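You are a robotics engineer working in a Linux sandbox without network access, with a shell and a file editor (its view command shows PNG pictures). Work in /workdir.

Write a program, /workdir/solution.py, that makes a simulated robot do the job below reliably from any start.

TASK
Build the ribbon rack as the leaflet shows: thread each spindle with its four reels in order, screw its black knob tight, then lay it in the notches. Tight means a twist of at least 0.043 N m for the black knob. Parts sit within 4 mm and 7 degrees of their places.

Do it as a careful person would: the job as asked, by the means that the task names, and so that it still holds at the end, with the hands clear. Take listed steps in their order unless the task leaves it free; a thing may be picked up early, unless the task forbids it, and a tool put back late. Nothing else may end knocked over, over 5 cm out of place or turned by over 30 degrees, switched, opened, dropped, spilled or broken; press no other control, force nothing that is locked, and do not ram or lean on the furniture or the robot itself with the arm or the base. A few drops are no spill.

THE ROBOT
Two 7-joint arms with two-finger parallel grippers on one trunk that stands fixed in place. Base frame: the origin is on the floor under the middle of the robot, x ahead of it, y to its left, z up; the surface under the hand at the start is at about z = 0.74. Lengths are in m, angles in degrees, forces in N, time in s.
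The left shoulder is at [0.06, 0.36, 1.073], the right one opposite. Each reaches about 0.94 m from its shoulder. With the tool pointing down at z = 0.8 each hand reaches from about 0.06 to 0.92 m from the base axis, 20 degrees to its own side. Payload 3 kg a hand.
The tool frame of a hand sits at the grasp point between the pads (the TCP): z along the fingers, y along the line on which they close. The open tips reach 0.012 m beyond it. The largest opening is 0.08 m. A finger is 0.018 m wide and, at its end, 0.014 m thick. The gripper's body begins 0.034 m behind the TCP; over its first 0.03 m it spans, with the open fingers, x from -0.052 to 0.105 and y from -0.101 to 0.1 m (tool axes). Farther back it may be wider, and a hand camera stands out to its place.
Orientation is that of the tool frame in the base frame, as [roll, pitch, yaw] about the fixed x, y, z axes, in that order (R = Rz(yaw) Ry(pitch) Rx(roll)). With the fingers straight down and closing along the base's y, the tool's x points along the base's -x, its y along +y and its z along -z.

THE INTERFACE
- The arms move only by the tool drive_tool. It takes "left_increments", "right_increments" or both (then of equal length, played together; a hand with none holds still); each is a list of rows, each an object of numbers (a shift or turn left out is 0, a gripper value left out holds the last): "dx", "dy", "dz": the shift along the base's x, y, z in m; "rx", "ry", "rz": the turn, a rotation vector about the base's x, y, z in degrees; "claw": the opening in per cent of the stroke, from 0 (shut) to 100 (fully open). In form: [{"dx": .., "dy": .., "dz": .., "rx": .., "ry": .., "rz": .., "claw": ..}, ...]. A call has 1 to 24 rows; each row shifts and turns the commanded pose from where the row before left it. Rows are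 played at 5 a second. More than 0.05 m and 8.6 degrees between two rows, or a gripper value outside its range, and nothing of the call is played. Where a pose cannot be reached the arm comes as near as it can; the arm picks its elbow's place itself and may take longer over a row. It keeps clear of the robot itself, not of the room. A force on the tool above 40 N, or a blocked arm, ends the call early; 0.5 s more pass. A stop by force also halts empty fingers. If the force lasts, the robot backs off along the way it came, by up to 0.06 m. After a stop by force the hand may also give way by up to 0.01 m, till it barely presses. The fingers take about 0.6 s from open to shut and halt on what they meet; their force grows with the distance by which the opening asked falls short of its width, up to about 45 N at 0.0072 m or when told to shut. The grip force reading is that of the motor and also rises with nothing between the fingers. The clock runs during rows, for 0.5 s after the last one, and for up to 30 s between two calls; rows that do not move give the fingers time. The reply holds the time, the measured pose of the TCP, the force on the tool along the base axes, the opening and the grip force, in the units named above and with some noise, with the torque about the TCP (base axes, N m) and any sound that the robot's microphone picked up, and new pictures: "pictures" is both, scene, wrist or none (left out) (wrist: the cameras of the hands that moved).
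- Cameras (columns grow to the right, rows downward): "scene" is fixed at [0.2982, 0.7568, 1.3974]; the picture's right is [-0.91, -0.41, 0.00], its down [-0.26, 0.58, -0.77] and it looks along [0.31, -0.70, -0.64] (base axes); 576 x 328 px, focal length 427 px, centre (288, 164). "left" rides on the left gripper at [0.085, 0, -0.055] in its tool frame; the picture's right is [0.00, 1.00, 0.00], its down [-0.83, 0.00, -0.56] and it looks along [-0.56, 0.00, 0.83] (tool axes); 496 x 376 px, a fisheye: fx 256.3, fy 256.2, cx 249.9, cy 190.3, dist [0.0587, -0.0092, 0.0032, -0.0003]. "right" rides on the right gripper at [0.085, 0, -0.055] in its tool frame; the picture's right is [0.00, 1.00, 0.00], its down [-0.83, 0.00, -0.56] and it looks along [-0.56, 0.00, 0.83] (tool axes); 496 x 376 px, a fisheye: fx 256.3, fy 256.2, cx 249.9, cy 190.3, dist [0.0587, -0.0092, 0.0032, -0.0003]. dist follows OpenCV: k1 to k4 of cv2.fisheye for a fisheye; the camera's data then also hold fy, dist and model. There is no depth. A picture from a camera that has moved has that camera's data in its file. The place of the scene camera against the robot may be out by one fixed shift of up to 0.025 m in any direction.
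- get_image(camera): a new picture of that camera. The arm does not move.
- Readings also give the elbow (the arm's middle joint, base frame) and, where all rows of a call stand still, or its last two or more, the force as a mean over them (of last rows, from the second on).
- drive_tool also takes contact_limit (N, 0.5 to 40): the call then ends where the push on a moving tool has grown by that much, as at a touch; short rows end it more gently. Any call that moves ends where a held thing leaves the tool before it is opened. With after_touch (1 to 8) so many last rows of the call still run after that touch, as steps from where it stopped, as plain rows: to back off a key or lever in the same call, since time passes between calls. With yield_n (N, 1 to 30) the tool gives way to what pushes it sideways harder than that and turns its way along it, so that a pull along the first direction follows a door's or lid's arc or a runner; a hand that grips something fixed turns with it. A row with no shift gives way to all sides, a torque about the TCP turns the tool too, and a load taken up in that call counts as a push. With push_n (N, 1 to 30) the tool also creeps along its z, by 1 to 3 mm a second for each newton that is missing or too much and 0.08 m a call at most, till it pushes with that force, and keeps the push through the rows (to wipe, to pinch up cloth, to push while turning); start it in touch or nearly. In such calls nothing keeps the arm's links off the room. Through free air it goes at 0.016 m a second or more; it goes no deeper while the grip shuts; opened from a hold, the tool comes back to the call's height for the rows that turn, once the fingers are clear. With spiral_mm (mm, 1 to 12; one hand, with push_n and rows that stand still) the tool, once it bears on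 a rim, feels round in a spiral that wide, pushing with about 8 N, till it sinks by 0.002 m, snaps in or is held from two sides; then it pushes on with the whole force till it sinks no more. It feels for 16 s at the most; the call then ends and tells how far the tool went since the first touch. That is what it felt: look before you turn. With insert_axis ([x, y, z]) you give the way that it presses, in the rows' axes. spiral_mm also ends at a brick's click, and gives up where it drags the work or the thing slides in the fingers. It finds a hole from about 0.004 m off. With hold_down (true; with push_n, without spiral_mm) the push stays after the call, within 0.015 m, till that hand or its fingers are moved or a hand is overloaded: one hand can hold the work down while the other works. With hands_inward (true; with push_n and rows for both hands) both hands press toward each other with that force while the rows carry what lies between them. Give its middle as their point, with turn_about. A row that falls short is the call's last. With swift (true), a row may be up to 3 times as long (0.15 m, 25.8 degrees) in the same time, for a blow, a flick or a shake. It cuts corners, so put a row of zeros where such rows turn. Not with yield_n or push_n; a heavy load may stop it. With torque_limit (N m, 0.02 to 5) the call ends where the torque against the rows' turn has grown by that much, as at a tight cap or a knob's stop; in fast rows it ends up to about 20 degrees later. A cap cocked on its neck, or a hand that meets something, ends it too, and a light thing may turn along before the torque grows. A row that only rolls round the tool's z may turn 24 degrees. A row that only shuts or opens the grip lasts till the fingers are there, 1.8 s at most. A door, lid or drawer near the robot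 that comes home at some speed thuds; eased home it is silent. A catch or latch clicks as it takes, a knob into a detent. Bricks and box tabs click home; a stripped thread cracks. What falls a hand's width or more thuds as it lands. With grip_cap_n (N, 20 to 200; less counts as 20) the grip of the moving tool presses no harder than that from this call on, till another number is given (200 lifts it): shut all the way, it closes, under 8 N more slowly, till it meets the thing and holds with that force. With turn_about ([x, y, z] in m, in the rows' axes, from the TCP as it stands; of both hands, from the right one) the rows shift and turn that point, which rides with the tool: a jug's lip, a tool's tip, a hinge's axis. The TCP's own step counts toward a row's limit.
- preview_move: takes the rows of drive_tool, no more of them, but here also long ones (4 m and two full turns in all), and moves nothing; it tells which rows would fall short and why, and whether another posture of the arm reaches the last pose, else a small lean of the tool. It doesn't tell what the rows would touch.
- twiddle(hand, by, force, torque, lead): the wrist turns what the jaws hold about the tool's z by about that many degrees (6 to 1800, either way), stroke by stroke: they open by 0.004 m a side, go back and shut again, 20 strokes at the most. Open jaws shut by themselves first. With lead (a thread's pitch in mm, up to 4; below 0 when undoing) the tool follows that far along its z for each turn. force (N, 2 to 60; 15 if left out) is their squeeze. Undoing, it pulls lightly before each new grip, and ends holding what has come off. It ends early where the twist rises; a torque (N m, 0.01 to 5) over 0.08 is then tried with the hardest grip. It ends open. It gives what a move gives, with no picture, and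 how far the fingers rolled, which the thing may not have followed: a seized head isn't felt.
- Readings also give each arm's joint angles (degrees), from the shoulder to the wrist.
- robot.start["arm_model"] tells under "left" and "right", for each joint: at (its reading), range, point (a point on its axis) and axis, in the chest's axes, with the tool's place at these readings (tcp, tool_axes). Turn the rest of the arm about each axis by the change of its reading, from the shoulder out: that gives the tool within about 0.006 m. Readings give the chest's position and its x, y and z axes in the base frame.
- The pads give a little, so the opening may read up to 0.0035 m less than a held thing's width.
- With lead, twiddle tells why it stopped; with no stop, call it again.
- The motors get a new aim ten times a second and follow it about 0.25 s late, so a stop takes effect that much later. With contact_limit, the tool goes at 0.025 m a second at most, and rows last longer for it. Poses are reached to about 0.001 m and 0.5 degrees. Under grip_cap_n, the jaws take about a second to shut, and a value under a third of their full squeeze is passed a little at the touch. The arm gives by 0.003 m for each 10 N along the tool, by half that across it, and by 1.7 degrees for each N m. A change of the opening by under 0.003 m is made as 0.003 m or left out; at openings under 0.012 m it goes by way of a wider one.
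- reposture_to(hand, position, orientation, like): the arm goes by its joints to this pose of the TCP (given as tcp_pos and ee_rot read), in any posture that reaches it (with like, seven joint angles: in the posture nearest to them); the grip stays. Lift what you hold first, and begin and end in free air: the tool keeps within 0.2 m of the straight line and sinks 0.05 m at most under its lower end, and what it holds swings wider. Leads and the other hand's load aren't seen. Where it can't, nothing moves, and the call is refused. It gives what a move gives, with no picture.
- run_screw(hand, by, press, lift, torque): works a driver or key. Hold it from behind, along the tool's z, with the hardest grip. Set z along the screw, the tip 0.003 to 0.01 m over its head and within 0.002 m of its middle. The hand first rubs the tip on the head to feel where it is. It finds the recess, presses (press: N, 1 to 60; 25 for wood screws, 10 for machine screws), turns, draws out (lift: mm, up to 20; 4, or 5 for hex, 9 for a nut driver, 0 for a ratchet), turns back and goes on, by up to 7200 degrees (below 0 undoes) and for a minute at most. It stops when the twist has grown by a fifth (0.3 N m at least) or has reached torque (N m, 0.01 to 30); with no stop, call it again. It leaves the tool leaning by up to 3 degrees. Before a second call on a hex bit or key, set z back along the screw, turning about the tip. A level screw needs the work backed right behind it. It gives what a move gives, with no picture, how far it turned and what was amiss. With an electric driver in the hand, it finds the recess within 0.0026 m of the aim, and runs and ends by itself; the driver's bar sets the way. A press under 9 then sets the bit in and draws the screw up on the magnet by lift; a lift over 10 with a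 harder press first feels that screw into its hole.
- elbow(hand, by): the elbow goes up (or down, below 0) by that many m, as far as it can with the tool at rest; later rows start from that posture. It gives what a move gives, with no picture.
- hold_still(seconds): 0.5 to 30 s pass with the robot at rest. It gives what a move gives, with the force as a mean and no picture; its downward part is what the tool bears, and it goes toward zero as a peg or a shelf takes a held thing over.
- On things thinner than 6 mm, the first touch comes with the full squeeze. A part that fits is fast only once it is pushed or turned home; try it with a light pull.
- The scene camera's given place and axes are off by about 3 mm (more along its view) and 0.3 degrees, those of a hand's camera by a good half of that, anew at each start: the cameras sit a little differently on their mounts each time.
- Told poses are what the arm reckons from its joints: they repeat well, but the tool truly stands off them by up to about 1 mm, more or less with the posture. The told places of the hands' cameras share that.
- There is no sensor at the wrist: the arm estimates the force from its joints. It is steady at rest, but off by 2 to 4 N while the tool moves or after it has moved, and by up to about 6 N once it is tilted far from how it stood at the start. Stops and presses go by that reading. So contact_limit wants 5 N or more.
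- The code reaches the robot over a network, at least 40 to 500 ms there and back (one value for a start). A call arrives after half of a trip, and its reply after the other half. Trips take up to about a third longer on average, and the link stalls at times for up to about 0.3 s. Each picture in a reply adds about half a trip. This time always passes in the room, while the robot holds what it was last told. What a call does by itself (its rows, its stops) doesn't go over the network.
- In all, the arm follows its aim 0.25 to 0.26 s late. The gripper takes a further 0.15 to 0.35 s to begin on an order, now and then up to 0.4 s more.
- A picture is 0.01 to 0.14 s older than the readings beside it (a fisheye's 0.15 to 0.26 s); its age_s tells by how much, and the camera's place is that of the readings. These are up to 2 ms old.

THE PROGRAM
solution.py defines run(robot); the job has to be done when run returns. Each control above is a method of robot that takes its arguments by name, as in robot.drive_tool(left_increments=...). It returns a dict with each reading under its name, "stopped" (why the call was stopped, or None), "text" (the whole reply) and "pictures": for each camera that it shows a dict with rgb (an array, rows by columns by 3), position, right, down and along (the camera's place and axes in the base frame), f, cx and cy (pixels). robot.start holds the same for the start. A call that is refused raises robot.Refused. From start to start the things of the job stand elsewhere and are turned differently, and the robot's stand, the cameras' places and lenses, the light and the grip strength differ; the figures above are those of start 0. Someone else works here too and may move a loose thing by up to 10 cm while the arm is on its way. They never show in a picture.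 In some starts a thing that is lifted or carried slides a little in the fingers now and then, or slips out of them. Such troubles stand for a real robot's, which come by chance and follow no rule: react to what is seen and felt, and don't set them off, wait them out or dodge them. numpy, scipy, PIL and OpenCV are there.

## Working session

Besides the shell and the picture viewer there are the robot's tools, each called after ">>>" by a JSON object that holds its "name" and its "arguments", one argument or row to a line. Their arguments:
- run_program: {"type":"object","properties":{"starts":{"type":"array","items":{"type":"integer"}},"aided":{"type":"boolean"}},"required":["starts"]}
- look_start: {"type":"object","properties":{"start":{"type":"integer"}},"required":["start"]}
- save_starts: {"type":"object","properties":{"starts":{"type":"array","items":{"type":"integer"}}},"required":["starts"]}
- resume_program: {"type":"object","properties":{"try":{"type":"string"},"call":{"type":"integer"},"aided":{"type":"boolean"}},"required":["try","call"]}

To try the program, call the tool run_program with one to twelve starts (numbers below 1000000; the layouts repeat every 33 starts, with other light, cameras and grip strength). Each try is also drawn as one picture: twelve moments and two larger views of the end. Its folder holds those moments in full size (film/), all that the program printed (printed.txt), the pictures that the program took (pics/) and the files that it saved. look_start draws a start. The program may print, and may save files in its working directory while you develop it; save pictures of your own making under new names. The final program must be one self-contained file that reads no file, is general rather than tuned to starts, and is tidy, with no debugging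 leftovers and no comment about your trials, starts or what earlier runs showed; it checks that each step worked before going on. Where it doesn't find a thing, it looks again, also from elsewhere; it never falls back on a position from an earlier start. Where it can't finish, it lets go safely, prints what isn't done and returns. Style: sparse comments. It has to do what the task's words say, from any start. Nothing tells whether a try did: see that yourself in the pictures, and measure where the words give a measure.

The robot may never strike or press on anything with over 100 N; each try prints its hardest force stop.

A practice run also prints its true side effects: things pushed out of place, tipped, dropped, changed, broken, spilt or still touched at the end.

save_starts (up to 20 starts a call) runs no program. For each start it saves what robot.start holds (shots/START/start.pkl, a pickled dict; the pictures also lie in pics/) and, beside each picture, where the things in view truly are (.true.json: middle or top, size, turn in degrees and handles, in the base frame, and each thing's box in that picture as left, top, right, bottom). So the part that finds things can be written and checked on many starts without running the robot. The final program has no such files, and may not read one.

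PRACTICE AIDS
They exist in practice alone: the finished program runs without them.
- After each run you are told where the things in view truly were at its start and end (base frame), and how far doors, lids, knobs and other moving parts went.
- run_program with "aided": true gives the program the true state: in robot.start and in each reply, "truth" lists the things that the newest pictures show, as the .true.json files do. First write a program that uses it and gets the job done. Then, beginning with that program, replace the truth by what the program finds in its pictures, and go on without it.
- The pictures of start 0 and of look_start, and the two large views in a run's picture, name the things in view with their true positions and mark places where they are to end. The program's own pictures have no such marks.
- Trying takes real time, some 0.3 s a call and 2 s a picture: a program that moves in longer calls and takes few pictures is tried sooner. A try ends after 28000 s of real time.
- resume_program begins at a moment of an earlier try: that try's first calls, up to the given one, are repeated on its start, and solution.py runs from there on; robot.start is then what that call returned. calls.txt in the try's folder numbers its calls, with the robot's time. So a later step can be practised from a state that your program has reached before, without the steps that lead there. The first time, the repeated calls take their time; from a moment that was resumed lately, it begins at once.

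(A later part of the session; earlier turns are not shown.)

```bash
cd /workdir; cat src/h_job.py
```

```text
# ---------------------------------------------------------------- the job

SLOTS = [pose((side * SLOT, 0, BASE_TOP - TAB)) for side in (-1, 1)]
NOTCHES = [pose((-MIDDLE, side * NOTCH, AXLE), rot(Y * 90)) for side in (-1, 1)]
STROKE = 142  # degrees each way from the middle of the wrist's range
PITCH, THREAD = .001, 1850  # m a turn; degrees from the tip to tight
PRESS = .006  # aiming this far into the knob presses with about 10 N, at which the table holds about 0.1 N m


class Job(Handling):
    def __init__(self, robot):
        super().__init__(robot)
        self.mounts = []  # (thing, target, seat, method) in the leaflet's order

    @property
    def left_to_do(self):
        return [m for m in self.mounts if m[0] not in m[1].parts]

    def build(self):
        """Works through the mounts, looking everything over after any trouble; tells whether the rack is done."""
        troubles, shaken = collections.Counter(), False
        while max(troubles.values(), default=0) < 7:
            try:
                if shaken:
                    self.draw_back()
                    if self.mounts:
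                        self.look_over(self.survey())
                shaken = False
                if not self.mounts:
                    self.take_stock()
                    self.arrange()
                elif self.left_to_do:
                    thing, target, seat, method = self.left_to_do[0]
                    if thing.lost or target.lost:
                        raise Trouble(f'the {(thing if thing.lost else target).name} is not to be found')
                    if not self.confirm(thing, target, seat, [method(thing, target, seat)]):
                        raise Trouble(f'the {thing.name} is not in its place')
                else:
                    self.inspect()
                    return True
            except Trouble as trouble:
                print(f'Trouble: {trouble}.')
                troubles[len(self.left_to_do)] += 1
                shaken = True
        return False

    # ---- knowing where things are

    def take_stock(self):
        self.things = []
        views = self.survey()
        votes = Votes(views)
        self.things = [Thing(kind, pose(UP * TABLE)) for kind in ('base', 'block', 'spindle', 'spindle', *REELS, 'knob', 'knob')]
        block = self.all('block')[0]
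        block.parts = {Thing('cheek', pose()): pose((x, 0, .0078)) for x in (-.027, .027)}
        calibrate(views, [(t.core, T, []) for t in self.all(*REELS) for _, T in votes.peaks(*t.body, [0], 1)])
        for thing in self.things:
            thing.lost = True
        for thing in self.things:
            self.search(thing, views, votes, [0], False)
        if any(t.lost for t in self.things):
            raise Trouble('not found: ' + ', '.join(t.name for t in self.things if t.lost))
        calibrate(views, [(*t.body, self.around(t)) for t in self.all(*REELS)])
        for thing in self.things:
            self.see(thing, views)
        for cheek in list(block.parts):
            self.detach(cheek, block, False)
        self.things.append(Thing('leaflet', votes.leaflet()))

    def arrange(self):
        """Settles which of the like parts goes where, the easiest first."""
        base, cheeks = self.all('base')[0], self.all('cheek')
        costs = {(cheek, i): min(self.plan(cheek, base.T @ SLOTS[i], base)[0], 99) for cheek in cheeks for i in (0, 1)}
        pairs = min((list(zip(cheeks, order)) for order in ((0, 1), (1, 0))), key=lambda both: sum(map(costs.get, both)))
        self.mounts = [(cheek, base, SLOTS[i], self.put_cheek) for cheek, i in sorted(pairs, key=costs.get)]
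        spindles = sorted(self.all('spindle'), key=lambda t: abs(t.T[1, 3]))
        knobs = sorted(self.all('knob'), key=lambda t: self.plan(t, None)[0])
        for place, spindle, tints, knob, notches in zip(('front', 'back'), spindles, ORDER, knobs, NOTCHES):
            spindle.name, knob.name = f'{place} spindle', f'{place} knob'
            self.mounts += [(self.all(tint)[0], spindle, pose(UP * (COLLAR + i * REEL)), self.put_reel) for i, tint in enumerate(tints)]
            self.mounts += [(knob, spindle, pose(UP * (TIP - PITCH)), self.put_knob), (spindle, base, notches, self.put_spindle)]

    def detach(self, part, target, lost):
        part.T, part.lost = target.T @ target.parts.pop(part), lost
        self.things.append(part)

    def seated(self, thing, target, seat, views):
        """Whether the pictures show a thing on its seat."""
        others = [(target.core, target.T)] + [(t.pieces, target.T @ T) for t, T in target.parts.items() if t is not thing]
        last, thing.T = thing.T, target.T @ seat
        T, quality, _ = fit(*thing.body, views, (.002, .002, .001, .5, .5, .5), others=others + self.around(target, thing))
        thing.T = last
        return quality > .4 and apart(T, target.T @ seat) < .004

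    def confirm(self, thing, target, seat, views):
        """A thing that is seen on its seat counts as a part of its target from then on."""
        if target.lost or not self.seated(thing, target, seat, views):
            return False
        thing.T, target.parts[thing] = target.T @ seat, seat
        self.things.remove(thing)
        return True

    def draw_back(self):
        for arm in self.arms:
            if not arm.load and arm.miss(arm.home) > .02:
                arm.jaws(min(arm.width + .012, .08))
                arm.move(arm.tool @ pose(-UP * .06), within=.03, step=.02)
                self.park(arm)

    def look_over(self, views):
        """Finds anew whatever is not where it was."""
        votes, base = Votes(views), self.all('base')[0]
        resting = [t for t in self.things if t.kind != 'leaflet' and not self.holder(t)]
        for thing in resting:
            thing.lost = thing.lost or not self.see(thing, views)
        for target in [t for t in resting if t.lost and (t is base or t.parts)]:
            self.search(target, views, votes, target.tilts if BY_KNOB in target.grips else [0])
        if not any(arm.load for arm in self.arms):
            for target in resting:
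                for part, seat in list(target.parts.items()):
                    if not target.lost and not self.seated(part, target, seat, views) if target is base else target.lost and BY_KNOB not in target.grips:
                        self.detach(part, target, True)
        for thing, target, seat, _ in self.left_to_do[:1]:
            if not self.holder(thing):
                self.confirm(thing, target, seat, views)
        for thing in self.things:
            if thing.lost:
                self.search(thing, views, votes, thing.tilts)

    def inspect(self):
        base, views = self.all('base')[0], []
        arm = min(self.arms, key=lambda arm: norm(base.T[:3, 3] - arm.shoulder))
        for turn in (-70, 0, 70):
            yaw = bearing(base.T[:3, 3] - arm.shoulder) - 40 * arm.side + turn
            self.travel(arm, pose(base.T[:3, 3] + UP * .2 - unit((base.T[:3, 3] - arm.shoulder) * FLAT) * .07, attitude(yaw)), .08)
            views.append(arm.look())
        if not self.see(base, views) or not all(self.seated(part, base, seat, views) for part, seat in base.parts.items()):
            raise Trouble('the rack does not look right')

    # ---- the steps; each gives a view of its result

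    def put_cheek(self, cheek, base, seat):
        arm = self.fetch(cheek, base.T @ seat, base)
        self.lower(arm, self.reach(arm, base.T @ seat, base), base, TAB + .005)
        return self.let_go(arm, cheek)

    def put_reel(self, reel, spindle, seat):
        if not spindle.parts:
            self.shift(spindle, True)
        release = max(seat[2, 3] + .003, TIP - .045)  # the tip stays clear of the palm
        arm = self.fetch(reel, raised(spindle.T, release), spindle)
        self.lower(arm, self.reach(arm, raised(spindle.T, release), spindle), spindle, TIP + .006 - release, 0)
        self.see(spindle, [arm.look()])
        return self.let_go(arm, reel)

    def put_knob(self, knob, spindle, seat):
        if self.holder(knob) and self.holder(knob).grasp[2, 2] > -.99:
            self.shift(knob, True)
        goal = raised(spindle.T, TIP)
        arm = self.fetch(knob, goal, spindle, [grip for grip in knob.grips if grip.T[2, 2] < -.99])
        self.lower(arm, self.wound(arm, goal @ inv(arm.grasp)) @ arm.grasp, spindle, .006)
        self.expect(spindle, arm.look())
        arm.load = None
        self.stroke(arm, PRESS - .002)
        return self.let_go(arm, knob)

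    def put_spindle(self, spindle, base, seat):
        if BY_KNOB not in spindle.grips:
            self.tighten(spindle)
            spindle.grips, spindle.tilts = [BY_KNOB] + BY_REELS, [0, 90]
        arm = self.fetch(spindle, base.T @ seat, base)
        goal, short = self.reach(arm, base.T @ seat, base), 0
        for other in [apply(base.T @ T, t.points) for t, T in base.parts.items() if t.kind == 'spindle']:
            short = .006  # the hand stays above the other spindle's reels
            while short < .025 and distance(HAND[2:], raised(goal, short) @ inv(arm.grasp), other) < .003:
                short += .002
        self.lower(arm, raised(goal, short), base, .043 - short, 0 if short else .002)
        return self.let_go(arm, spindle, .054)

    @staticmethod
    def wound(arm, tool):
        """The tool pose turned about its axis to where a clockwise stroke begins."""
        return tool @ pose(R=rot(UP * (arm.posture(tool)[3] * arm.side - STROKE)))

    @staticmethod
    def stroke(arm, depth):
        """Presses the knob down, so that the table holds the spindle, and turns it."""
        start = arm.tool
        arm.drive([row(-UP * depth / 2)] * 2 + [row()])
        while arm.read('force')[2] < 8:
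            if depth > .012:
                raise Trouble('the knob gives way under the press')
            arm.drive([row(-UP * .0015), row()])
            depth += .0015
        shift, turn = (start[:3, 3] - arm.tool[:3, 3]) * FLAT, rotvec(start[:3, :3] @ arm.tool[:3, :3].T) * FLAT
        rows = [row(-UP * PITCH * 15 / 360, -UP * 15)] * round(2 * STROKE / 15)
        stopped = arm.drive([row(shift, turn), row()] + rows + [row()])
        if stopped:
            raise Trouble(f'the {arm.name} arm stopped: {stopped}')
        arm.drive([row(UP * depth - shift, -turn), row()])

    def knob_height(self, spindle, view):
        """Measures the spindle and how far its knob still stands off the shoulder."""
        knob = next(t for t in spindle.parts if t.kind == 'knob')
        self.expect(spindle, view)
        reels = [p for p in spindle.pieces if p.tint != 'black']
        T, quality, _ = fit(knob.core, spindle.T @ spindle.parts[knob], [view], (.0002, .0002, .003, 0, 0, 0), others=[(reels, spindle.T)])
        if quality < .4:
            self.detach(knob, spindle, True)
            raise Trouble(f'the {knob.name} is not on its spindle')
        height = T[2, 3] - spindle.T[2, 3]
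        spindle.parts[knob] = pose(UP * np.clip(height, SHOULDER, TIP))
        return height - SHOULDER

    def tighten(self, spindle):
        """Turns for more than the thread's length, and until the knob sinks no more: the spindle then slips like a clutch."""
        grip, heights = BY_KNOB, []
        arm = min(self.arms, key=lambda arm: arm.strain(self.wound(arm, spindle.T @ grip.T)) + .5 * (arm.miss(arm.home) < .02))
        self.travel(arm, raised(self.wound(arm, spindle.T @ grip.T), .04), grip.opening)
        for strokes in range(16):
            heights.append(self.knob_height(spindle, arm.look()))
            if strokes * 2 * STROKE > THREAD and heights[-1] < .0015 and heights[-3] - heights[-1] < .0006:
                spindle.parts[next(t for t in spindle.parts if t.kind == 'knob')] = pose(UP * SHOULDER)
                return
            self.close_on(arm, spindle, Grip(grip.girth, inv(spindle.T) @ self.wound(arm, spindle.T @ grip.T)))
            self.stroke(arm, PRESS)
            arm.jaws(grip.opening)
            arm.move(self.wound(arm, arm.tool))
        raise Trouble(f'the knob of the {spindle.name} does not run down')

    def finish(self):
        """Puts down what is still held and takes the hands clear."""
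        for arm in self.arms:
            with contextlib.suppress(Trouble):
                if arm.load:
                    self.shift(arm.load, False)
        for arm in self.arms:
            with contextlib.suppress(Trouble):
                if arm.load:
                    arm.feel(raised(arm.tool, TABLE + .012 - arm.tool[2, 3]))
                    self.let_go(arm, arm.load)
        with contextlib.suppress(Trouble):
            self.draw_back()


def run(robot):
    job = Job(robot)
    done = job.build()
    job.finish()
    if done:
        print('The rack is built.')
    else:
        missing = [f'the {thing.name} is not on the {target.name}' for thing, target, _, _ in job.left_to_do]
        print('Not done:', '; '.join(missing) or ('the rack failed its last check' if job.mounts else 'the parts were not found'))
```

```bash
cd /workdir; cat src/c_vision.py src/d_search.py; cat hooks.py; cat dev.py; cat rep.py; cat ex15.py; cat ed.py
```

```text
# ---------------------------------------------------------------- vision

def log_colour(rgb):
    r, g, b = np.moveaxis(np.log(rgb + 4), -1, 0)
    return np.stack([(r + g + b) / 3, r - g, g - b], -1)


def cast(origin, rays, scene):
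    """Depth and tint of the first hit of each ray in a list of (pieces, pose); the tint is -1 for none."""
    depth, tint = np.full(len(rays), np.inf), np.full(len(rays), -1)
    for pieces, T in scene:
        o, d = apply(inv(T), origin), rays @ T[:3, :3]
        for piece in pieces:
            t = piece.entry(o, d)
            tint[t < depth] = TINT_INDEX[piece.tint]
            depth = np.minimum(depth, t)
    return depth, tint


class Camera:
    """A hand's fisheye: its mount, the error of its arm's readings and the table's colour in it."""

    def __init__(self):
        self.mount, self.offset = CAMERA, np.zeros(3)
        self.table = None


class View:
    def __init__(self, camera, picture, told, width, held=()):
        self.camera, self.told, self.width, self.held = camera, told, width, list(held)
        self.rgb = np.float32(picture['rgb'])
        self.size = np.array(self.rgb.shape[1::-1])
        self.focal, self.centre = np.array([picture['f'], picture['fy']]), np.array([picture['cx'], picture['cy']]) - .5
        self.lens = np.r_[np.array(picture['dist'])[::-1], 1]
        grid = np.stack(np.meshgrid(*(np.arange(2, n, 4) for n in self.size)), -1)
        rays = self.rays(grid.reshape(-1, 2))
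        hidden = np.isfinite(cast(self.origin, rays, self.hand + self.held)[0]).reshape(grid.shape[:2])
        self.free = cv2.dilate(np.uint8(hidden), np.ones((3, 3))) == 0
        self.table = self.table_colour(rays[self.free.ravel()], self.rgb[2::4, 2::4][self.free])

    def table_colour(self, rays, rgb):
        spot = self.origin + rays * ((self.origin[2] - TABLE) / np.maximum(-rays[:, 2], 1e-3))[:, None]
        colour = log_colour(rgb[(abs(spot[:, 0] - .69) < .19) & (abs(spot[:, 1]) < .6)])
        if self.camera.table is None:
            self.camera.table = np.median(colour, 0)
        grey = colour[norm(colour[:, 1:] - self.camera.table[1:], axis=1) < .1]
        if len(grey) > 200:
            self.camera.table = np.r_[np.percentile(grey[:, 0], 60), self.camera.table[1:]]
        return np.float32(self.camera.table)

    @property
    def tool(self):
        return pose(self.camera.offset) @ self.told

    @property
    def hand(self):
        return [(PALM, self.tool)] + [(FINGER, self.tool @ pose(Y * s * self.width / 2, np.diag([s, s, 1]))) for s in (1, -1)]

    @property
    def place(self):
        return self.tool @ self.camera.mount

    @property
    def origin(self):
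        return self.place[:3, 3]

    def project(self, points):
        q = apply(inv(self.place), points)
        r = np.hypot(q[..., 0], q[..., 1]) + 1e-12
        t = np.minimum(np.arctan2(r, q[..., 2]), 1.6)
        return self.centre + self.focal * q[..., :2] * (t * np.polyval(self.lens, t * t) / r)[..., None]

    def rays(self, pixels):
        q = (pixels - self.centre) / self.focal
        t = r = norm(q, axis=-1, keepdims=True) + 1e-12
        for _ in range(5):
            t = r / np.polyval(self.lens, t * t)
        return np.concatenate([q * np.sin(t) / r, np.cos(t)], -1) @ self.place[:3, :3].T

    def shows(self, pixels):
        return (abs(pixels - self.size / 2) < self.size / 2 - 4).all(-1) & (norm(pixels - self.centre, axis=-1) < 285)

    def likeness(self, rgb):
        """The share of each tint in each colour."""
        colour = log_colour(rgb) - self.table
        miss = sum(((colour[..., i, None] - TINT_MEAN[:, i]) / TINT_SPREAD[:, i]) ** 2 for i in range(3))
        weight = (1 + miss / 6) ** -4.5
        return weight / weight.sum(-1, keepdims=True)

    def outline(self, pieces, T, others):
        """Points on the visible outline of a part, their normals in the picture and the tints inside and outside."""
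        eye = apply(inv(T), self.origin)
        found = []
        for piece in [p for p in pieces if p.tint != 'table']:
            along = unit(piece.centre - eye)
            right = unit(np.cross(along, [.3, .5, .81]))
            d = piece.points - eye
            flat = d @ np.array([right, np.cross(along, right)]).T / np.maximum(d @ along, 1e-4)[:, None]
            loop = piece.points[cv2.convexHull(np.float32(flat), returnPoints=False)[:, 0]]
            edges = np.roll(loop, -1, 0) - loop
            pixels = self.project(apply(T, loop))
            ends = np.cumsum(np.r_[0, norm(np.roll(pixels, -1, 0) - pixels, axis=1) + 1e-9])
            at = np.interp(np.arange(1, ends[-1], max(2.5, ends[-1] / 120)), ends, np.arange(len(ends)))
            i = np.minimum(at.astype(int), len(loop) - 1)
            found.append(np.c_[loop[i] + edges[i] * (at - i)[:, None], unit(edges[i]), np.full(len(i), TINT_INDEX[piece.tint])])
        found = np.vstack(found)
        points, inner = found[:, :3], found[:, 6].astype(int)
        pixels = self.project(apply(T, points))
        normals = unit(self.project(apply(T, points + 1e-4 * found[:, 3:6])) - pixels)[:, ::-1] * [1, -1]
        probes = pixels + normals * np.array([-.8, .8, 2.5])[:, None, None]
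        rays = self.rays(probes.reshape(-1, 2))
        depth, tint = (a.reshape(3, -1) for a in cast(self.origin, rays, [(pieces, T)] + others + self.held))
        hand = cast(self.origin, rays, self.hand)[0].reshape(3, -1)
        own = norm(points - eye, axis=1)
        keep = (tint[0] == inner) & (tint[1] != inner) & (tint[2] != inner) & self.shows(pixels)
        keep &= (depth[1:].min(0) > own * .96) & (hand.min(0) > own + .025) & (depth[0] > own * .88)
        return points[keep], normals[keep], inner[keep], tint[1, keep]

    def edges(self, pixels, normals, inner, reach):
        """Where along each normal the inner tint ends, in pixels, and how plainly."""
        steps = np.arange(-reach - 3, reach + 4)
        path = np.float32(pixels[:, None] + normals[:, None] * steps[:, None])
        across = np.float32(normals[:, None, ::-1] * [1, -1])
        rgb = sum(cv2.remap(self.rgb, path + k * across, None, cv2.INTER_LINEAR, borderMode=cv2.BORDER_REPLICATE) for k in (-1, 0, 1)) / 3
        n = np.arange(len(pixels))
        like = self.likeness(rgb)
        like[..., 1] += like[..., 0]
        like = like[n, :, inner]
        colour = log_colour(rgb) * [.6, 1, 1]
        plain = np.maximum(like[:, :-6] + like[:, 1:-5] - like[:, 5:-1] - like[:, 6:], 0) / 2
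        slope = norm(colour[:, 4:-2] - colour[:, 2:-4], axis=-1)
        best = np.argmax((plain + .02) * slope / (1 + (steps[3:-3] / (reach + 1)) ** 2), 1)
        window = rgb[n[:, None], best[:, None] + np.arange(7)]
        middle = window.mean(1, keepdims=True) + 4
        linear = (window / middle) @ np.array([[.2, 1, 0], [.2, -1, 1], [.2, 0, -1]])
        drops = -np.diff(linear, axis=1)
        drops = np.maximum((drops * drops[:, 1:5].sum(1, keepdims=True)).sum(-1), 0)
        drops = np.maximum(drops - .3 * drops.max(1, keepdims=True), 1e-12)
        return best - reach + drops @ np.arange(-2.5, 3) / drops.sum(1), plain[n, best]


def fit(pieces, T, views, slack, frame=None, others=(), reaches=(9, 5, 3, 3)):
    """Lays a part's outline on the pictures. slack: how far it may shift (m) and turn (degrees) in the frame's axes.
    Gives the pose, the share of the outline that was found and the number of its points in sight."""
    frame = pose(T[:3, 3]) if frame is None else frame
    slack, local = np.array(slack, float), inv(frame) @ T
    free = np.flatnonzero(slack)
    state, quality = np.zeros(6), 0.

    def placed(s):
        return frame @ nudge(s * slack) @ local

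    for reach in reaches:
        marks = []
        for view in views:
            points, normals, inner, _ = view.outline(pieces, placed(state), list(others))
            if len(points):
                pixels = view.project(apply(placed(state), points))
                coarse = np.hypot(.9, .08 / norm(apply(placed(state), points) - view.origin, axis=1))
                shift, plain = view.edges(pixels, normals, inner, round(reach * coarse.mean()))
                marks.append((view, points, normals / coarse[:, None], ((pixels * normals).sum(1) + shift) / coarse, plain))
        if not marks:
            return T, 0., 0

        def misses(s):
            moved_to = placed(s)
            return np.concatenate([(v.project(apply(moved_to, p)) * n).sum(1) - at for v, p, n, at, _ in marks])

        trust = np.minimum(np.concatenate([m[4] for m in marks]) / .4, 1)
        miss = misses(state)
        J = np.array([(misses(state + np.eye(6)[i] * .01) - miss) / .01 for i in free]).T.reshape(len(miss), -1)
        step = np.zeros(len(free))
        for scale in np.geomspace(reach, reach / 5, 6):
            w = trust / (1 + ((miss + J @ step) / scale) ** 2) ** 2
            step = -np.linalg.solve(J.T * w @ J + np.eye(len(free)) * 3, J.T @ (w * miss) + state[free] * 3)
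        state[free] += step
        quality = (trust / (1 + ((miss + J @ step) / 1.3) ** 4)).sum() / (len(miss) + 5)
    return placed(state), quality, len(miss)


class Votes:
    """How many of the views see each tint through each cell above the table."""
    CELL = .004
    LEVELS = TABLE + np.array([.012, .026, .044, .066, .095, .125])

    def __init__(self, views):
        self.xs, self.ys = np.arange(.42, 1.04, self.CELL), np.arange(-.66, .68, self.CELL)
        cells = np.stack(np.meshgrid(self.LEVELS, self.ys, self.xs, indexing='ij')[::-1], -1)
        total, weight = 0, 0
        for view in views:
            pixels = view.project(cells)
            u, v = np.moveaxis(np.clip(pixels + .5, 0, view.size - 1).astype(int), -1, 0)
            w = np.float32(view.shows(pixels) * view.free[v // 4, u // 4] * (.25 / norm(cells - view.origin, axis=-1)) ** 3)
            total = total + view.likeness(cv2.GaussianBlur(view.rgb, (0, 0), .7))[v, u] * w[..., None]
            weight = weight + w
        self.share = total / (weight[..., None] + .1)

    def pattern(self, pieces, rest):
        """The votes that a part would get, less their mean, by (level, tint)."""
        corners = apply(rest, np.vstack([p.points for p in pieces]))
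        n = int(norm(corners[:, :2], axis=1).max() / self.CELL) + 5
        span = np.arange(-n, n + 1) * self.CELL
        eyes = heading(np.arange(0, 360, 45)) * np.array([.08, .2] * 4)[:, None] + UP * (TABLE + .32)
        kernels = {}
        for level in np.flatnonzero(self.LEVELS < corners[:, 2].max() + .006):
            cells = np.stack(np.meshgrid(span, span, self.LEVELS[level]), -1).reshape(-1, 3)
            seen = np.array([cast(eye, unit(cells - eye), [(pieces, rest)])[1] for eye in eyes]).reshape(-1, len(span), len(span))
            near = cv2.dilate(np.uint8((seen >= 0).mean(0) > .45), cv2.getStructuringElement(cv2.MORPH_ELLIPSE, (9, 9))) > 0
            for tint in np.unique(seen[seen > TINT_INDEX['white']]):
                share = (seen == tint).mean(0)
                if share.max() > .45:
                    kernels[level, tint] = np.float32((share - share[near].mean()) * near)
        return kernels

    def peaks(self, pieces, rest, yaws, count=4):
        """The likeliest poses of a part that rests so, with their scores."""
        kernels = self.pattern(pieces, rest)
        power = {key: (k * k).sum() for key, k in kernels.items()}
        scores = np.zeros((len(yaws), len(self.ys), len(self.xs)), np.float32)
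        for (level, tint), kernel in kernels.items():
            share, middle = np.ascontiguousarray(self.share[level, ..., tint]), len(kernel) // 2
            for i, yaw in enumerate(yaws):
                turned_kernel = cv2.warpAffine(kernel, cv2.getRotationMatrix2D((middle, middle), -float(yaw), 1), kernel.shape)
                scores[i] += cv2.filter2D(share, -1, turned_kernel) / power[level, tint] ** .5
        best = scores.max(0) / sum(p ** .5 for p in power.values())
        rows, cols = np.nonzero((best == cv2.dilate(best, np.ones((7, 7)))) & (best > .2))
        order = np.argsort(-best[rows, cols])[:count]
        return [(best[r, c], pose((self.xs[c], self.ys[r], 0), rot(UP * yaws[scores[:, r, c].argmax()])) @ rest)
                for r, c in zip(rows[order], cols[order])]

    def leaflet(self):
        """The pose of the leaflet's foot: the leaning plane on which the views agree about printed colours."""
        printed = (self.share[..., TINT_INDEX['black']:] ** 2).sum(-1)
        level, along = np.meshgrid(np.arange(1, len(self.LEVELS)), np.arange(-.18, .181, .008))
        back = (self.LEVELS[level] - TABLE) * LEAFLET_LEAN
        feet = np.stack(np.meshgrid(np.arange(.86, .97, self.CELL), np.arange(-.3, .4, .01)), -1).reshape(-1, 1, 1, 2)
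        best = 0, None
        for yaw in range(-24, 25, 2):
            spots = feet + np.stack([back, along], -1) @ rot(UP * yaw)[:2, :2].T
            col, line = np.moveaxis(np.rint((spots - [self.xs[0], self.ys[0]]) / self.CELL).astype(int), -1, 0)
            score = printed[level, line, np.minimum(col, len(self.xs) - 1)].mean((1, 2))
            if score.max() > best[0]:
                best = score.max(), pose((*feet[score.argmax()].ravel(), TABLE), rot(UP * yaw))
        return best[1]


def calibrate(views, reels):
    """Fits each camera's mount and each arm's offset so that all views agree on the reels' white rings."""
    cameras, marks = list(dict.fromkeys(view.camera for view in views)), []
    for view in views:
        seen = []
        for i, (pieces, T, others) in enumerate(reels):
            T, quality, _ = fit(pieces, T, [view], (.01, .01, 0, 0, 0, 0), others=others, reaches=(7, 4))
            if quality > .4:
                T, quality, _ = fit(pieces[-1:], T, [view], (.01, .01, 0, 0, 0, 0), others=others + [(pieces[:-1], T)], reaches=(2, 2))
                if quality > .65:
                    seen.append([i, *view.project(apply(T, UP * REEL))])
        if seen:
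            marks.append((view, np.array(seen)))
    tops = np.reshape([apply(T, UP * REEL) for _, T, _ in reels], (-1, 3))
    spread = np.array([.003] * 3 + [.4] * 3 + [.0007, .0007, .001])
    size = len(cameras) * len(spread)

    def misses(x):
        for camera, change in zip(cameras, x[:size].reshape(len(cameras), -1) * spread):
            camera.mount, camera.offset = CAMERA @ nudge(change), change[6:]
        points = tops + x[size:].reshape(-1, 2) @ np.eye(2, 3) * .01
        return np.concatenate([(v.project(points[m[:, 0].astype(int)]) - m[:, 1:]).ravel() / .3 for v, m in marks] + [x])

    misses(least_squares(misses, np.zeros(size + 2 * len(reels)), loss='soft_l1').x)


import pickle as _pk, time as _time, traceback as _tb, functools as _ft
_LOG=[]; _R=[None]
np.set_printoptions(precision=4,suppress=True,linewidth=200)
def _who(n=3): return '/'.join([f.name for f in _tb.extract_stack()[:-2] if f.name[0] not in '<_' and f.name not in('run','build','step')][-n:])
_look=Arm.look
def _logged(self,*a):
    v=_look(self,*a); r=self.readings; _R[0]=r
    _LOG.append(dict(tag=_who(),hand=self.name,told=v.told,width=v.width,truth=r.get('truth'),time=r['time'],joints=self.read('joint angles'),
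        pic={k:x for k,x in r['pictures'][self.name].items() if k!='rgb'},png=cv2.imencode('.png',r['pictures'][self.name]['rgb'])[1],mount=self.camera.mount,offset=self.camera.offset,
        things=[(t.kind,t.T,[(p.tint,p.points) for p in t.pieces[len(t.core):]],t.lost) for t in _J[0].things],held=self.load and _J[0].things.index(self.load)))
    v.number=len(_LOG)-1
    return v
Arm.look=_logged
_J=[None]; _init=Handling.__init__
class _Spy:
    def __init__(s,r): s.r=r; s.n=0
    def __getattr__(s,k):
        f=getattr(s.r,k)
        if not callable(f) or k=='Refused': return f
        def g(**kw):
            o=f(**kw); s.n+=1
            x=[l for l in o['text'].split('\n') if l.startswith('heard') or ('stopped' in l and 'as much as was asked' not in l)]
            if x: print(f'   [{s.n}] {k} {_who()}',x)
            return o
        return g
def _i(self,robot): _J[0]=self; _S[0]=_Spy(robot); _init(self,_S[0])
_S=[None]; Handling.__init__=_i
def _err(thing):
    T=[t for t in (_R[0].get('truth') or []) if thing.kind in t['name'].split() and not (thing.kind=='cheek' and 'block' in t['name'])]
    if not T: return ''
    c=apply(thing.T,UP*{'base':.007,'block':.008,'cheek':.035,'spindle':.067,'knob':.0155}.get(thing.kind,.012))
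    t=min(T,key=lambda t:norm(t['centre']-c)); return 'err %s'%((c-t['centre'])*1e3).round(1)
_fit=fit; _Q=[None]; _QQ=[]
def fit(*a,**k):
    r=_fit(*a,**k); _Q[0]='q %.2f n %d'%r[1:]; _QQ.append(r[1]); return r
def _trace(name,after):
    f=getattr(Job,name)
    def g(self,*a,**k):
        r=f(self,*a,**k); m=after(self,r,*a)
        if m: print(f'[{_S[0].n}] #{len(_LOG)-1} t{self.arms[0].readings["time"]:.0f} {name}',m)
        return r
    setattr(Job,name,g)
_exp=Handling.expect
def _e(self,thing,view):
    b=thing.T
    try: _exp(self,thing,view)
    finally: print(f'    #{view.number} {_who(2)} {thing.kind} {_Q[0]} moved {((thing.T[:3,3]-b[:3,3])*1e3).round(1)} {_err(thing)}')
Handling.expect=_e
_cg=Handling.check_grasp
def _c(self,arm,view):
    b=arm.grasp; t=arm.load; n0=len(_QQ)
    try: _cg(self,arm,view)
    finally: print(f'    #{view.number} grasp {t.kind} q {max(_QQ[n0:]):.2f} moved {((arm.grasp[:3,3]-b[:3,3])*1e3).round(1)} {rotvec(arm.grasp[:3,:3]@b[:3,:3].T).round(1)} {_err(t)}')
Handling.check_grasp=_c
_trace('pick',lambda s,r,arm,t,g:f'{t.kind} {arm.name} lean {norm(yaw_and_lean(arm.tool[:3,:3])[1]):.0f} cost {g.cost:.1f} w {arm.width}')
_trace('hand_over',lambda s,r,*a:'done')
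_trace('lower',lambda s,r,arm,goal,*a:f'{arm.load.kind} at {arm.load.T[:3,3]} dz {(arm.load.T[2,3]-goal[2,3])*1e3:.1f} F {arm.read("force")} {_err(arm.load)}')
_trace('seated',lambda s,r,t,*a:f'{t.kind} {r} {_Q[0]}')
_trace('knob_height',lambda s,r,*a:f'{r*1e3:.2f} {_Q[0]}')
_trace('search',lambda s,r,t,*a:f'{t.kind} lost {t.lost} {t.T[:3,3]} tilt {np.degrees(np.arccos(np.clip(t.T[2,2],-1,1))):.0f} {_err(t)}' if s.surveys>1 or t.lost else '')
_trace('take_stock',lambda s,r:f'leaflet {s.things[-1].T[:3,3]} {bearing(s.things[-1].T[:3,0]):.0f}')
_le=Arm.straighten
def _l(a,w):
    b=a.read('joint angles'); n=_S[0].n; _le(a,w)
    if _S[0].n>n: print(f'    [{n}] elbow {b[:3]} -> {a.read("joint angles")[:3]}', 'stopped-big' if abs(b[2])>60 else '')
Arm.straighten=_l
_st=Job.stroke
def _s(arm,*a):
    F=[]; d=arm.drive
    def dd(*b,**k):
        o=d(*b,**k); F.append(float(arm.read('force')[2])); return o
    arm.drive=dd
    try: r=_st(arm,*a)
    finally: del arm.drive
    a=F; T=_R[0].get('truth') or []
    near=lambda k:min([t for t in T if k in t['name']],key=lambda t:norm(t['centre']-arm.tool[:3,3]),default={'centre':0,'yaw':0})
    print(f'    [{_S[0].n}] stroke',a,'knob',near('knob')['centre'],near('knob')['yaw'],'spindle',near('spindle')['yaw'],'j7',arm.read('joint angles')[6]); return r
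Job.stroke=staticmethod(_s)
_run=run
def run(robot):
    try: _run(robot)
    finally:
        _pk.dump(_LOG,open('log.pkl','wb')); print('cpu',_time.process_time(),'calls',_S[0].n); print(' '*3000)
import glob, pickle, sys, time
exec(''.join(open(f).read() for f in sorted(glob.glob('/workdir/src/[a-z]_*.py'))))
from sheet import sheet
np.set_printoptions(precision=4,suppress=True,linewidth=160)
def kind(t):
    w=t['name'].split()
    return w[0] if w[-1]=='reel' else w[-1]
def tpose(t): return pose([*t['centre'][:2],t['foot_top_z'][0]],rot([0,0,t['yaw']]))
def load13(s):
    L=[l for l in pickle.load(open(f'/workdir/runs/013_start{s}/log.pkl','rb')) if 'pic' in l]
    for l in L: l['truth']=[t for t in l['truth'] if kind(t) in SHAPES and kind(t)!='leaflet']
    cams={'left':Camera(),'right':Camera()}
    for l in L: l['view']=View(cams[l['hand']],l['pic'],pose(l['p'],l['R']),l['width'])
    return L,cams
def draw(view,bodies,scale=2,crop=None,reach=3,others=()):
    im=cv2.resize(np.uint8(view.rgb),None,fx=scale,fy=scale,interpolation=cv2.INTER_CUBIC)
    allp=[]
    for k,(pieces,T) in enumerate(bodies):
        P,N,I,O=view.outline(pieces,T,[b for j,b in enumerate(bodies) if j!=k]+list(others))
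        if not len(P): continue
        px=view.project(apply(T,P)); sh,pl=view.edges(px,N,I,reach); allp.append(px)
        for p,n,s,q in zip(px,N,sh,pl):
            a=((p+.5)*scale-.5); b=((p+n*s+.5)*scale-.5)
            cv2.circle(im,tuple(int(x*16) for x in a),12,(0,255,0) if q>.2 else (255,0,255),-1,cv2.LINE_AA,4)
            if q>.2: cv2.line(im,tuple(int(x*16) for x in a),tuple(int(x*16) for x in b),(255,0,0),1,cv2.LINE_AA,4)
    if crop and allp:
        c=np.vstack(allp); c=(c.min(0)+c.max(0))/2*scale
        im=cv2.getRectSubPix(im,(crop,crop),(float(round(c[0]))+.5*(1-crop%2),float(round(c[1]))+.5*(1-crop%2)))
    return im
def cal13(s):
    L,cams=load13(s); M=pickle.load(open('/workdir/mounts13.pkl','rb'))
    for h in cams: cams[h].mount=M[s,h][0]; cams[h].offset=UP*M[s,h][1]
    return L,cams
def loadrun(path,calibrated=True):
    L=pickle.load(open(f'/workdir/runs/{path}/log.pkl','rb'))
    cams={'left':Camera(),'right':Camera()}
    for l in L:
        l['pic']['rgb']=cv2.imdecode(l['png'],-1); l['view']=View(cams[l['hand']],l['pic'],l['told'],l['width'])
        l['all']=l['truth'] or []; l['truth']=[t for t in l['all'] if kind(t) in SHAPES and kind(t)!='leaflet']
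        if calibrated: cams[l['hand']].mount=l['mount']; cams[l['hand']].offset=l['offset']
    return L,cams
def scene_of(l):
    out=[]
    for k,T,ex,lost in l['things']:
        t=Thing(k,T); t.core=t.core+[Piece(a,b) for a,b in ex]; t.lost=lost; out.append(t)
    return out
def show(path,nums,kinds,scale=2,crop=None,cols=3):
    L,_=loadrun(path); ims=[]
    for n in nums:
        l=L[n]; S=[t for t in scene_of(l) if t.kind in kinds and norm(t.T[:2,3]-l['told'][:2,3])<.15]
        ims.append(draw(l['view'],[t.body for t in S],scale,crop))
    sheet(ims,'/workdir/v/a.png',cols,[f'{n} {L[n]["tag"]}' for n in nums])
import sys,re,glob,pickle,numpy as np
# compact report of a run: rep.py NNN [start...]
ORDER='red orange yellow green teal blue purple pink'.split()
def check(truth):
    b=[t for t in truth if 'base' in t['name']]
    if not b: return 'no base'
    b=b[0]; a=np.radians(b['yaw']); R=np.array([[np.cos(a),np.sin(a),0],[-np.sin(a),np.cos(a),0],[0,0,1]]); out={}
    for t in truth:
        p=R@(np.array(t['centre'])-[*b['centre'][:2],0])*1e3; w=t['name'].split()
        if w[-1]=='reel': i=ORDER.index(w[0]); g=[(-36+24*(i%4),-34 if i<4 else 34,795.5)]
        elif w[-1]=='cheek': g=[(s*59,0,781) for s in(1,-1)]
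        elif w[-1]=='knob': g=[(65.5,s*34,795.5) for s in(1,-1)]
        elif w[-1]=='spindle': g=[(-12,s*34,795.5) for s in(1,-1)]
        else: continue
        out.setdefault(w[-1],[]).append(min((p-x for x in np.array(g)),key=np.linalg.norm))
    return ' '.join(f'{k}x{len(v)} {np.array(v)[np.abs(v).argmax(0),range(3)].round(1)}' for k,v in out.items())
if __name__=='__main__':
  for d in sorted(glob.glob(f'/workdir/runs/{sys.argv[1]}_start*'),key=lambda d:int(d.split('start')[1])):
    if sys.argv[2:] and d.split('start')[1] not in sys.argv[2:]: continue
    try: Ls=[l.rstrip() for l in open(d+'/printed.txt') if l.strip()]
    except FileNotFoundError: continue
    print('==',d.split('/')[-1]); rel=[]; n=0
    for i,l in enumerate(Ls):
        q=re.search(r' q (\d\.\d\d)',l); e=re.search(r'err \[(.*)\]',l); m=re.search(r'moved \[(.*?)\]',l); dz=re.search(r'dz (\S+)',l)
        s=re.search(r'stroke .*\] (\S+) spindle (\S+) j7',l)
        if s: rel.append(float(s.group(1))-float(s.group(2)))
        if 'pick spindle' in l and len(rel)>3: print('  turns',(-np.diff(rel)+20)%360//1-20); rel=[]
        big=lambda x,t: x and np.abs(np.array(x.group(1).split(),float)).max()>t
        odd=(q and float(q.group(1))<.53 and 'False' not in l) or big(e,2.6) or big(m,4.9) or (dz and abs(float(dz.group(1)))>2.2)
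        if odd or not l.lstrip().startswith(('[','#')) or 'heard' in l or 'stopped' in l or ' search ' in l:
            n+=1
            if n<22 or i>len(Ls)-4: print(re.sub(r' +',' ',l.strip())[:170])
    try: print('  end',check(pickle.load(open(d+'/log.pkl','rb'))[-1]['truth'] or []))
    except FileNotFoundError: pass


def run(robot):
    np.set_printoptions(precision=4,suppress=True,linewidth=200)
    r=dict(robot.start)
    def P(r): print(r['time'],r['left_tcp_pos'],r['left_ee_rot'],r['left_force'],r['left_gripper_width'],r['stopped'],[(t['centre'],t['tilt'],t['yaw']) for t in r['truth'] if ('knob' in t['name'] or 'spindle' in t['name']) and norm(np.array(t['centre'][:2])-r['left_tcp_pos'][:2])<.03])
    P(r); print(r['left_joint angles'])
    P(robot.drive_tool(left_increments=[claw(.033),claw(0)]))
    P(robot.drive_tool(left_increments=[row()]))
def edit(p,*pairs):
    p='/workdir/'+p; s=open(p).read()
    for a,b in pairs:
        assert s.count(a)==1,(p,a,s.count(a))
        s=s.replace(a,b)
    open(p,'w').write(s)
```

View /workdir/v/a.png

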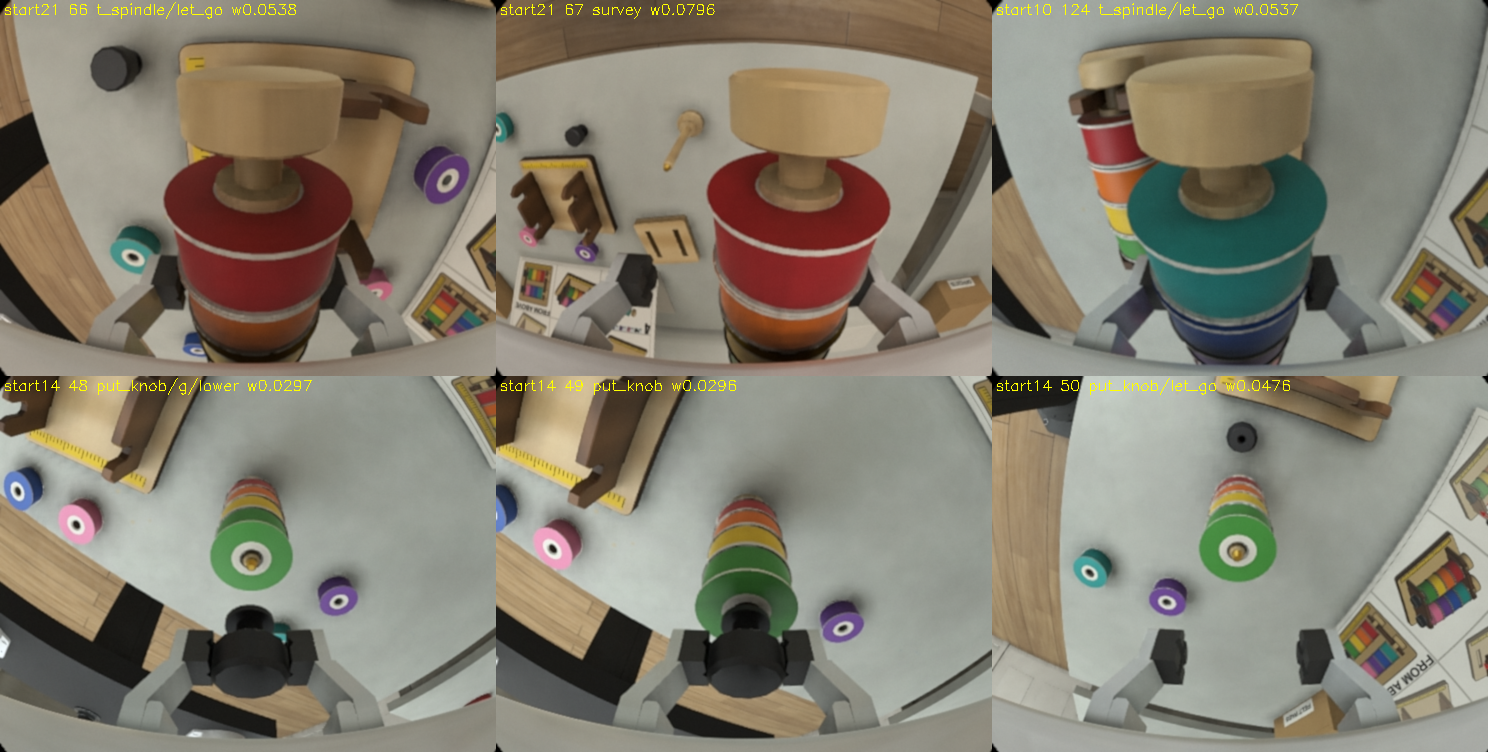

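```bash
cd /workdir; grep -n -E "pick spindle|hand_over|lower spindle|grasp spindle|Trouble|heard" runs/024_start21/printed.txt | head -30 | cut -c1-220; echo; sed -n '385,405p' runs/024_start21/calls.txt | cut -c1-260
```

```text
16:    #23 g/pick spindle q 0.87 n 117 moved [0.1 0.5 0. ] err [ 0.2  0.5 -0. ]
17:[119] #24 t166 pick spindle left lean 0 cost 0.0 w 0.0099
18:    #25 grasp spindle q 0.92 moved [-0.4 -0.1  1. ] [0.1 0.4 0. ] err [ 1.  -0.2 -1.1]
19:[125] #25 t175 lower spindle at [ 0.6403 -0.1501  0.7389] dz -1.1 F [2.5 1.5 3.9] err [ 1.  -0.  -1.1]
24:    #29 g/lower spindle q 0.90 n 104 moved [-0.1  0.3  0. ] err [ 0.9  1.1 -0. ]
30:    #34 g/lower spindle q 0.86 n 154 moved [-0.6 -0.8  0. ] err [ 0.4  0.1 -0. ]
36:    #39 g/lower spindle q 0.76 n 174 moved [0.8 1.  0. ] err [ 0.7  0.9 -0. ]
42:    #44 g/lower spindle q 0.84 n 202 moved [ 0.2 -0.3  0. ] err [ 0.2  0.1 -0. ]
48:    #49 g/lower spindle q 0.78 n 237 moved [0.4 0.7 0. ] err [ 0.2  0.5 -0. ]
80:    #61 g/pick spindle q 0.84 n 265 moved [0.2 0.1 0. ] err [-1.1 -0.9 -0. ]
81:[368] #62 t545 pick spindle right lean 0 cost 0.0 w 0.0295
82:    #63 grasp spindle q 0.76 moved [ 0.2 -0.7 -0.2] [ 0.2 -0.3  0. ] err [-0.3 -1.9 -1.3]
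84:[387] #64 t580 hand_over done
86:    #65 grasp spindle q 0.63 moved [2.1 1.5 5.3] [ 0.  -2.1  0.4] err [ 0.4 -0.7 -0.6]
88:[396] #65 t593 lower spindle at [0.6549 0.1886 0.7942] dz -1.3 F [ 2.4  0.9 -0.4] err [ 0.3 -0.3 -1.6]
90:Trouble: the front spindle is not in its place.
100:Trouble: the front spindle is not to be found.
101:   [465] drive_tool draw_back/jaws/drive ['heard: thud, thud']
111:Trouble: the front spindle is not to be found.
120:Trouble: the front spindle is not to be found.
127:Trouble: the front spindle is not to be found.
136:Trouble: the front spindle is not to be found.
145:Trouble: the front spindle is not to be found.

385 575.1 s drive_tool
386 579.3 s drive_tool
387 580.4 s drive_tool
388 581.4 s drive_tool
389 582.4 s reposture_to
390 584.8 s drive_tool
391 586.1 s drive_tool
392 586.9 s drive_tool
393 586.9 s get_image
394 589.9 s drive_tool
395 590.8 s drive_tool
396 593.4 s drive_tool
397 594.9 s drive_tool
398 596.8 s drive_tool
399 597.6 s drive_tool
400 597.6 s get_image
401 599.0 s drive_tool
402 600.5 s drive_tool
403 605.0 s drive_tool
404 607.6 s drive_tool
405 608.4 s drive_tool
```

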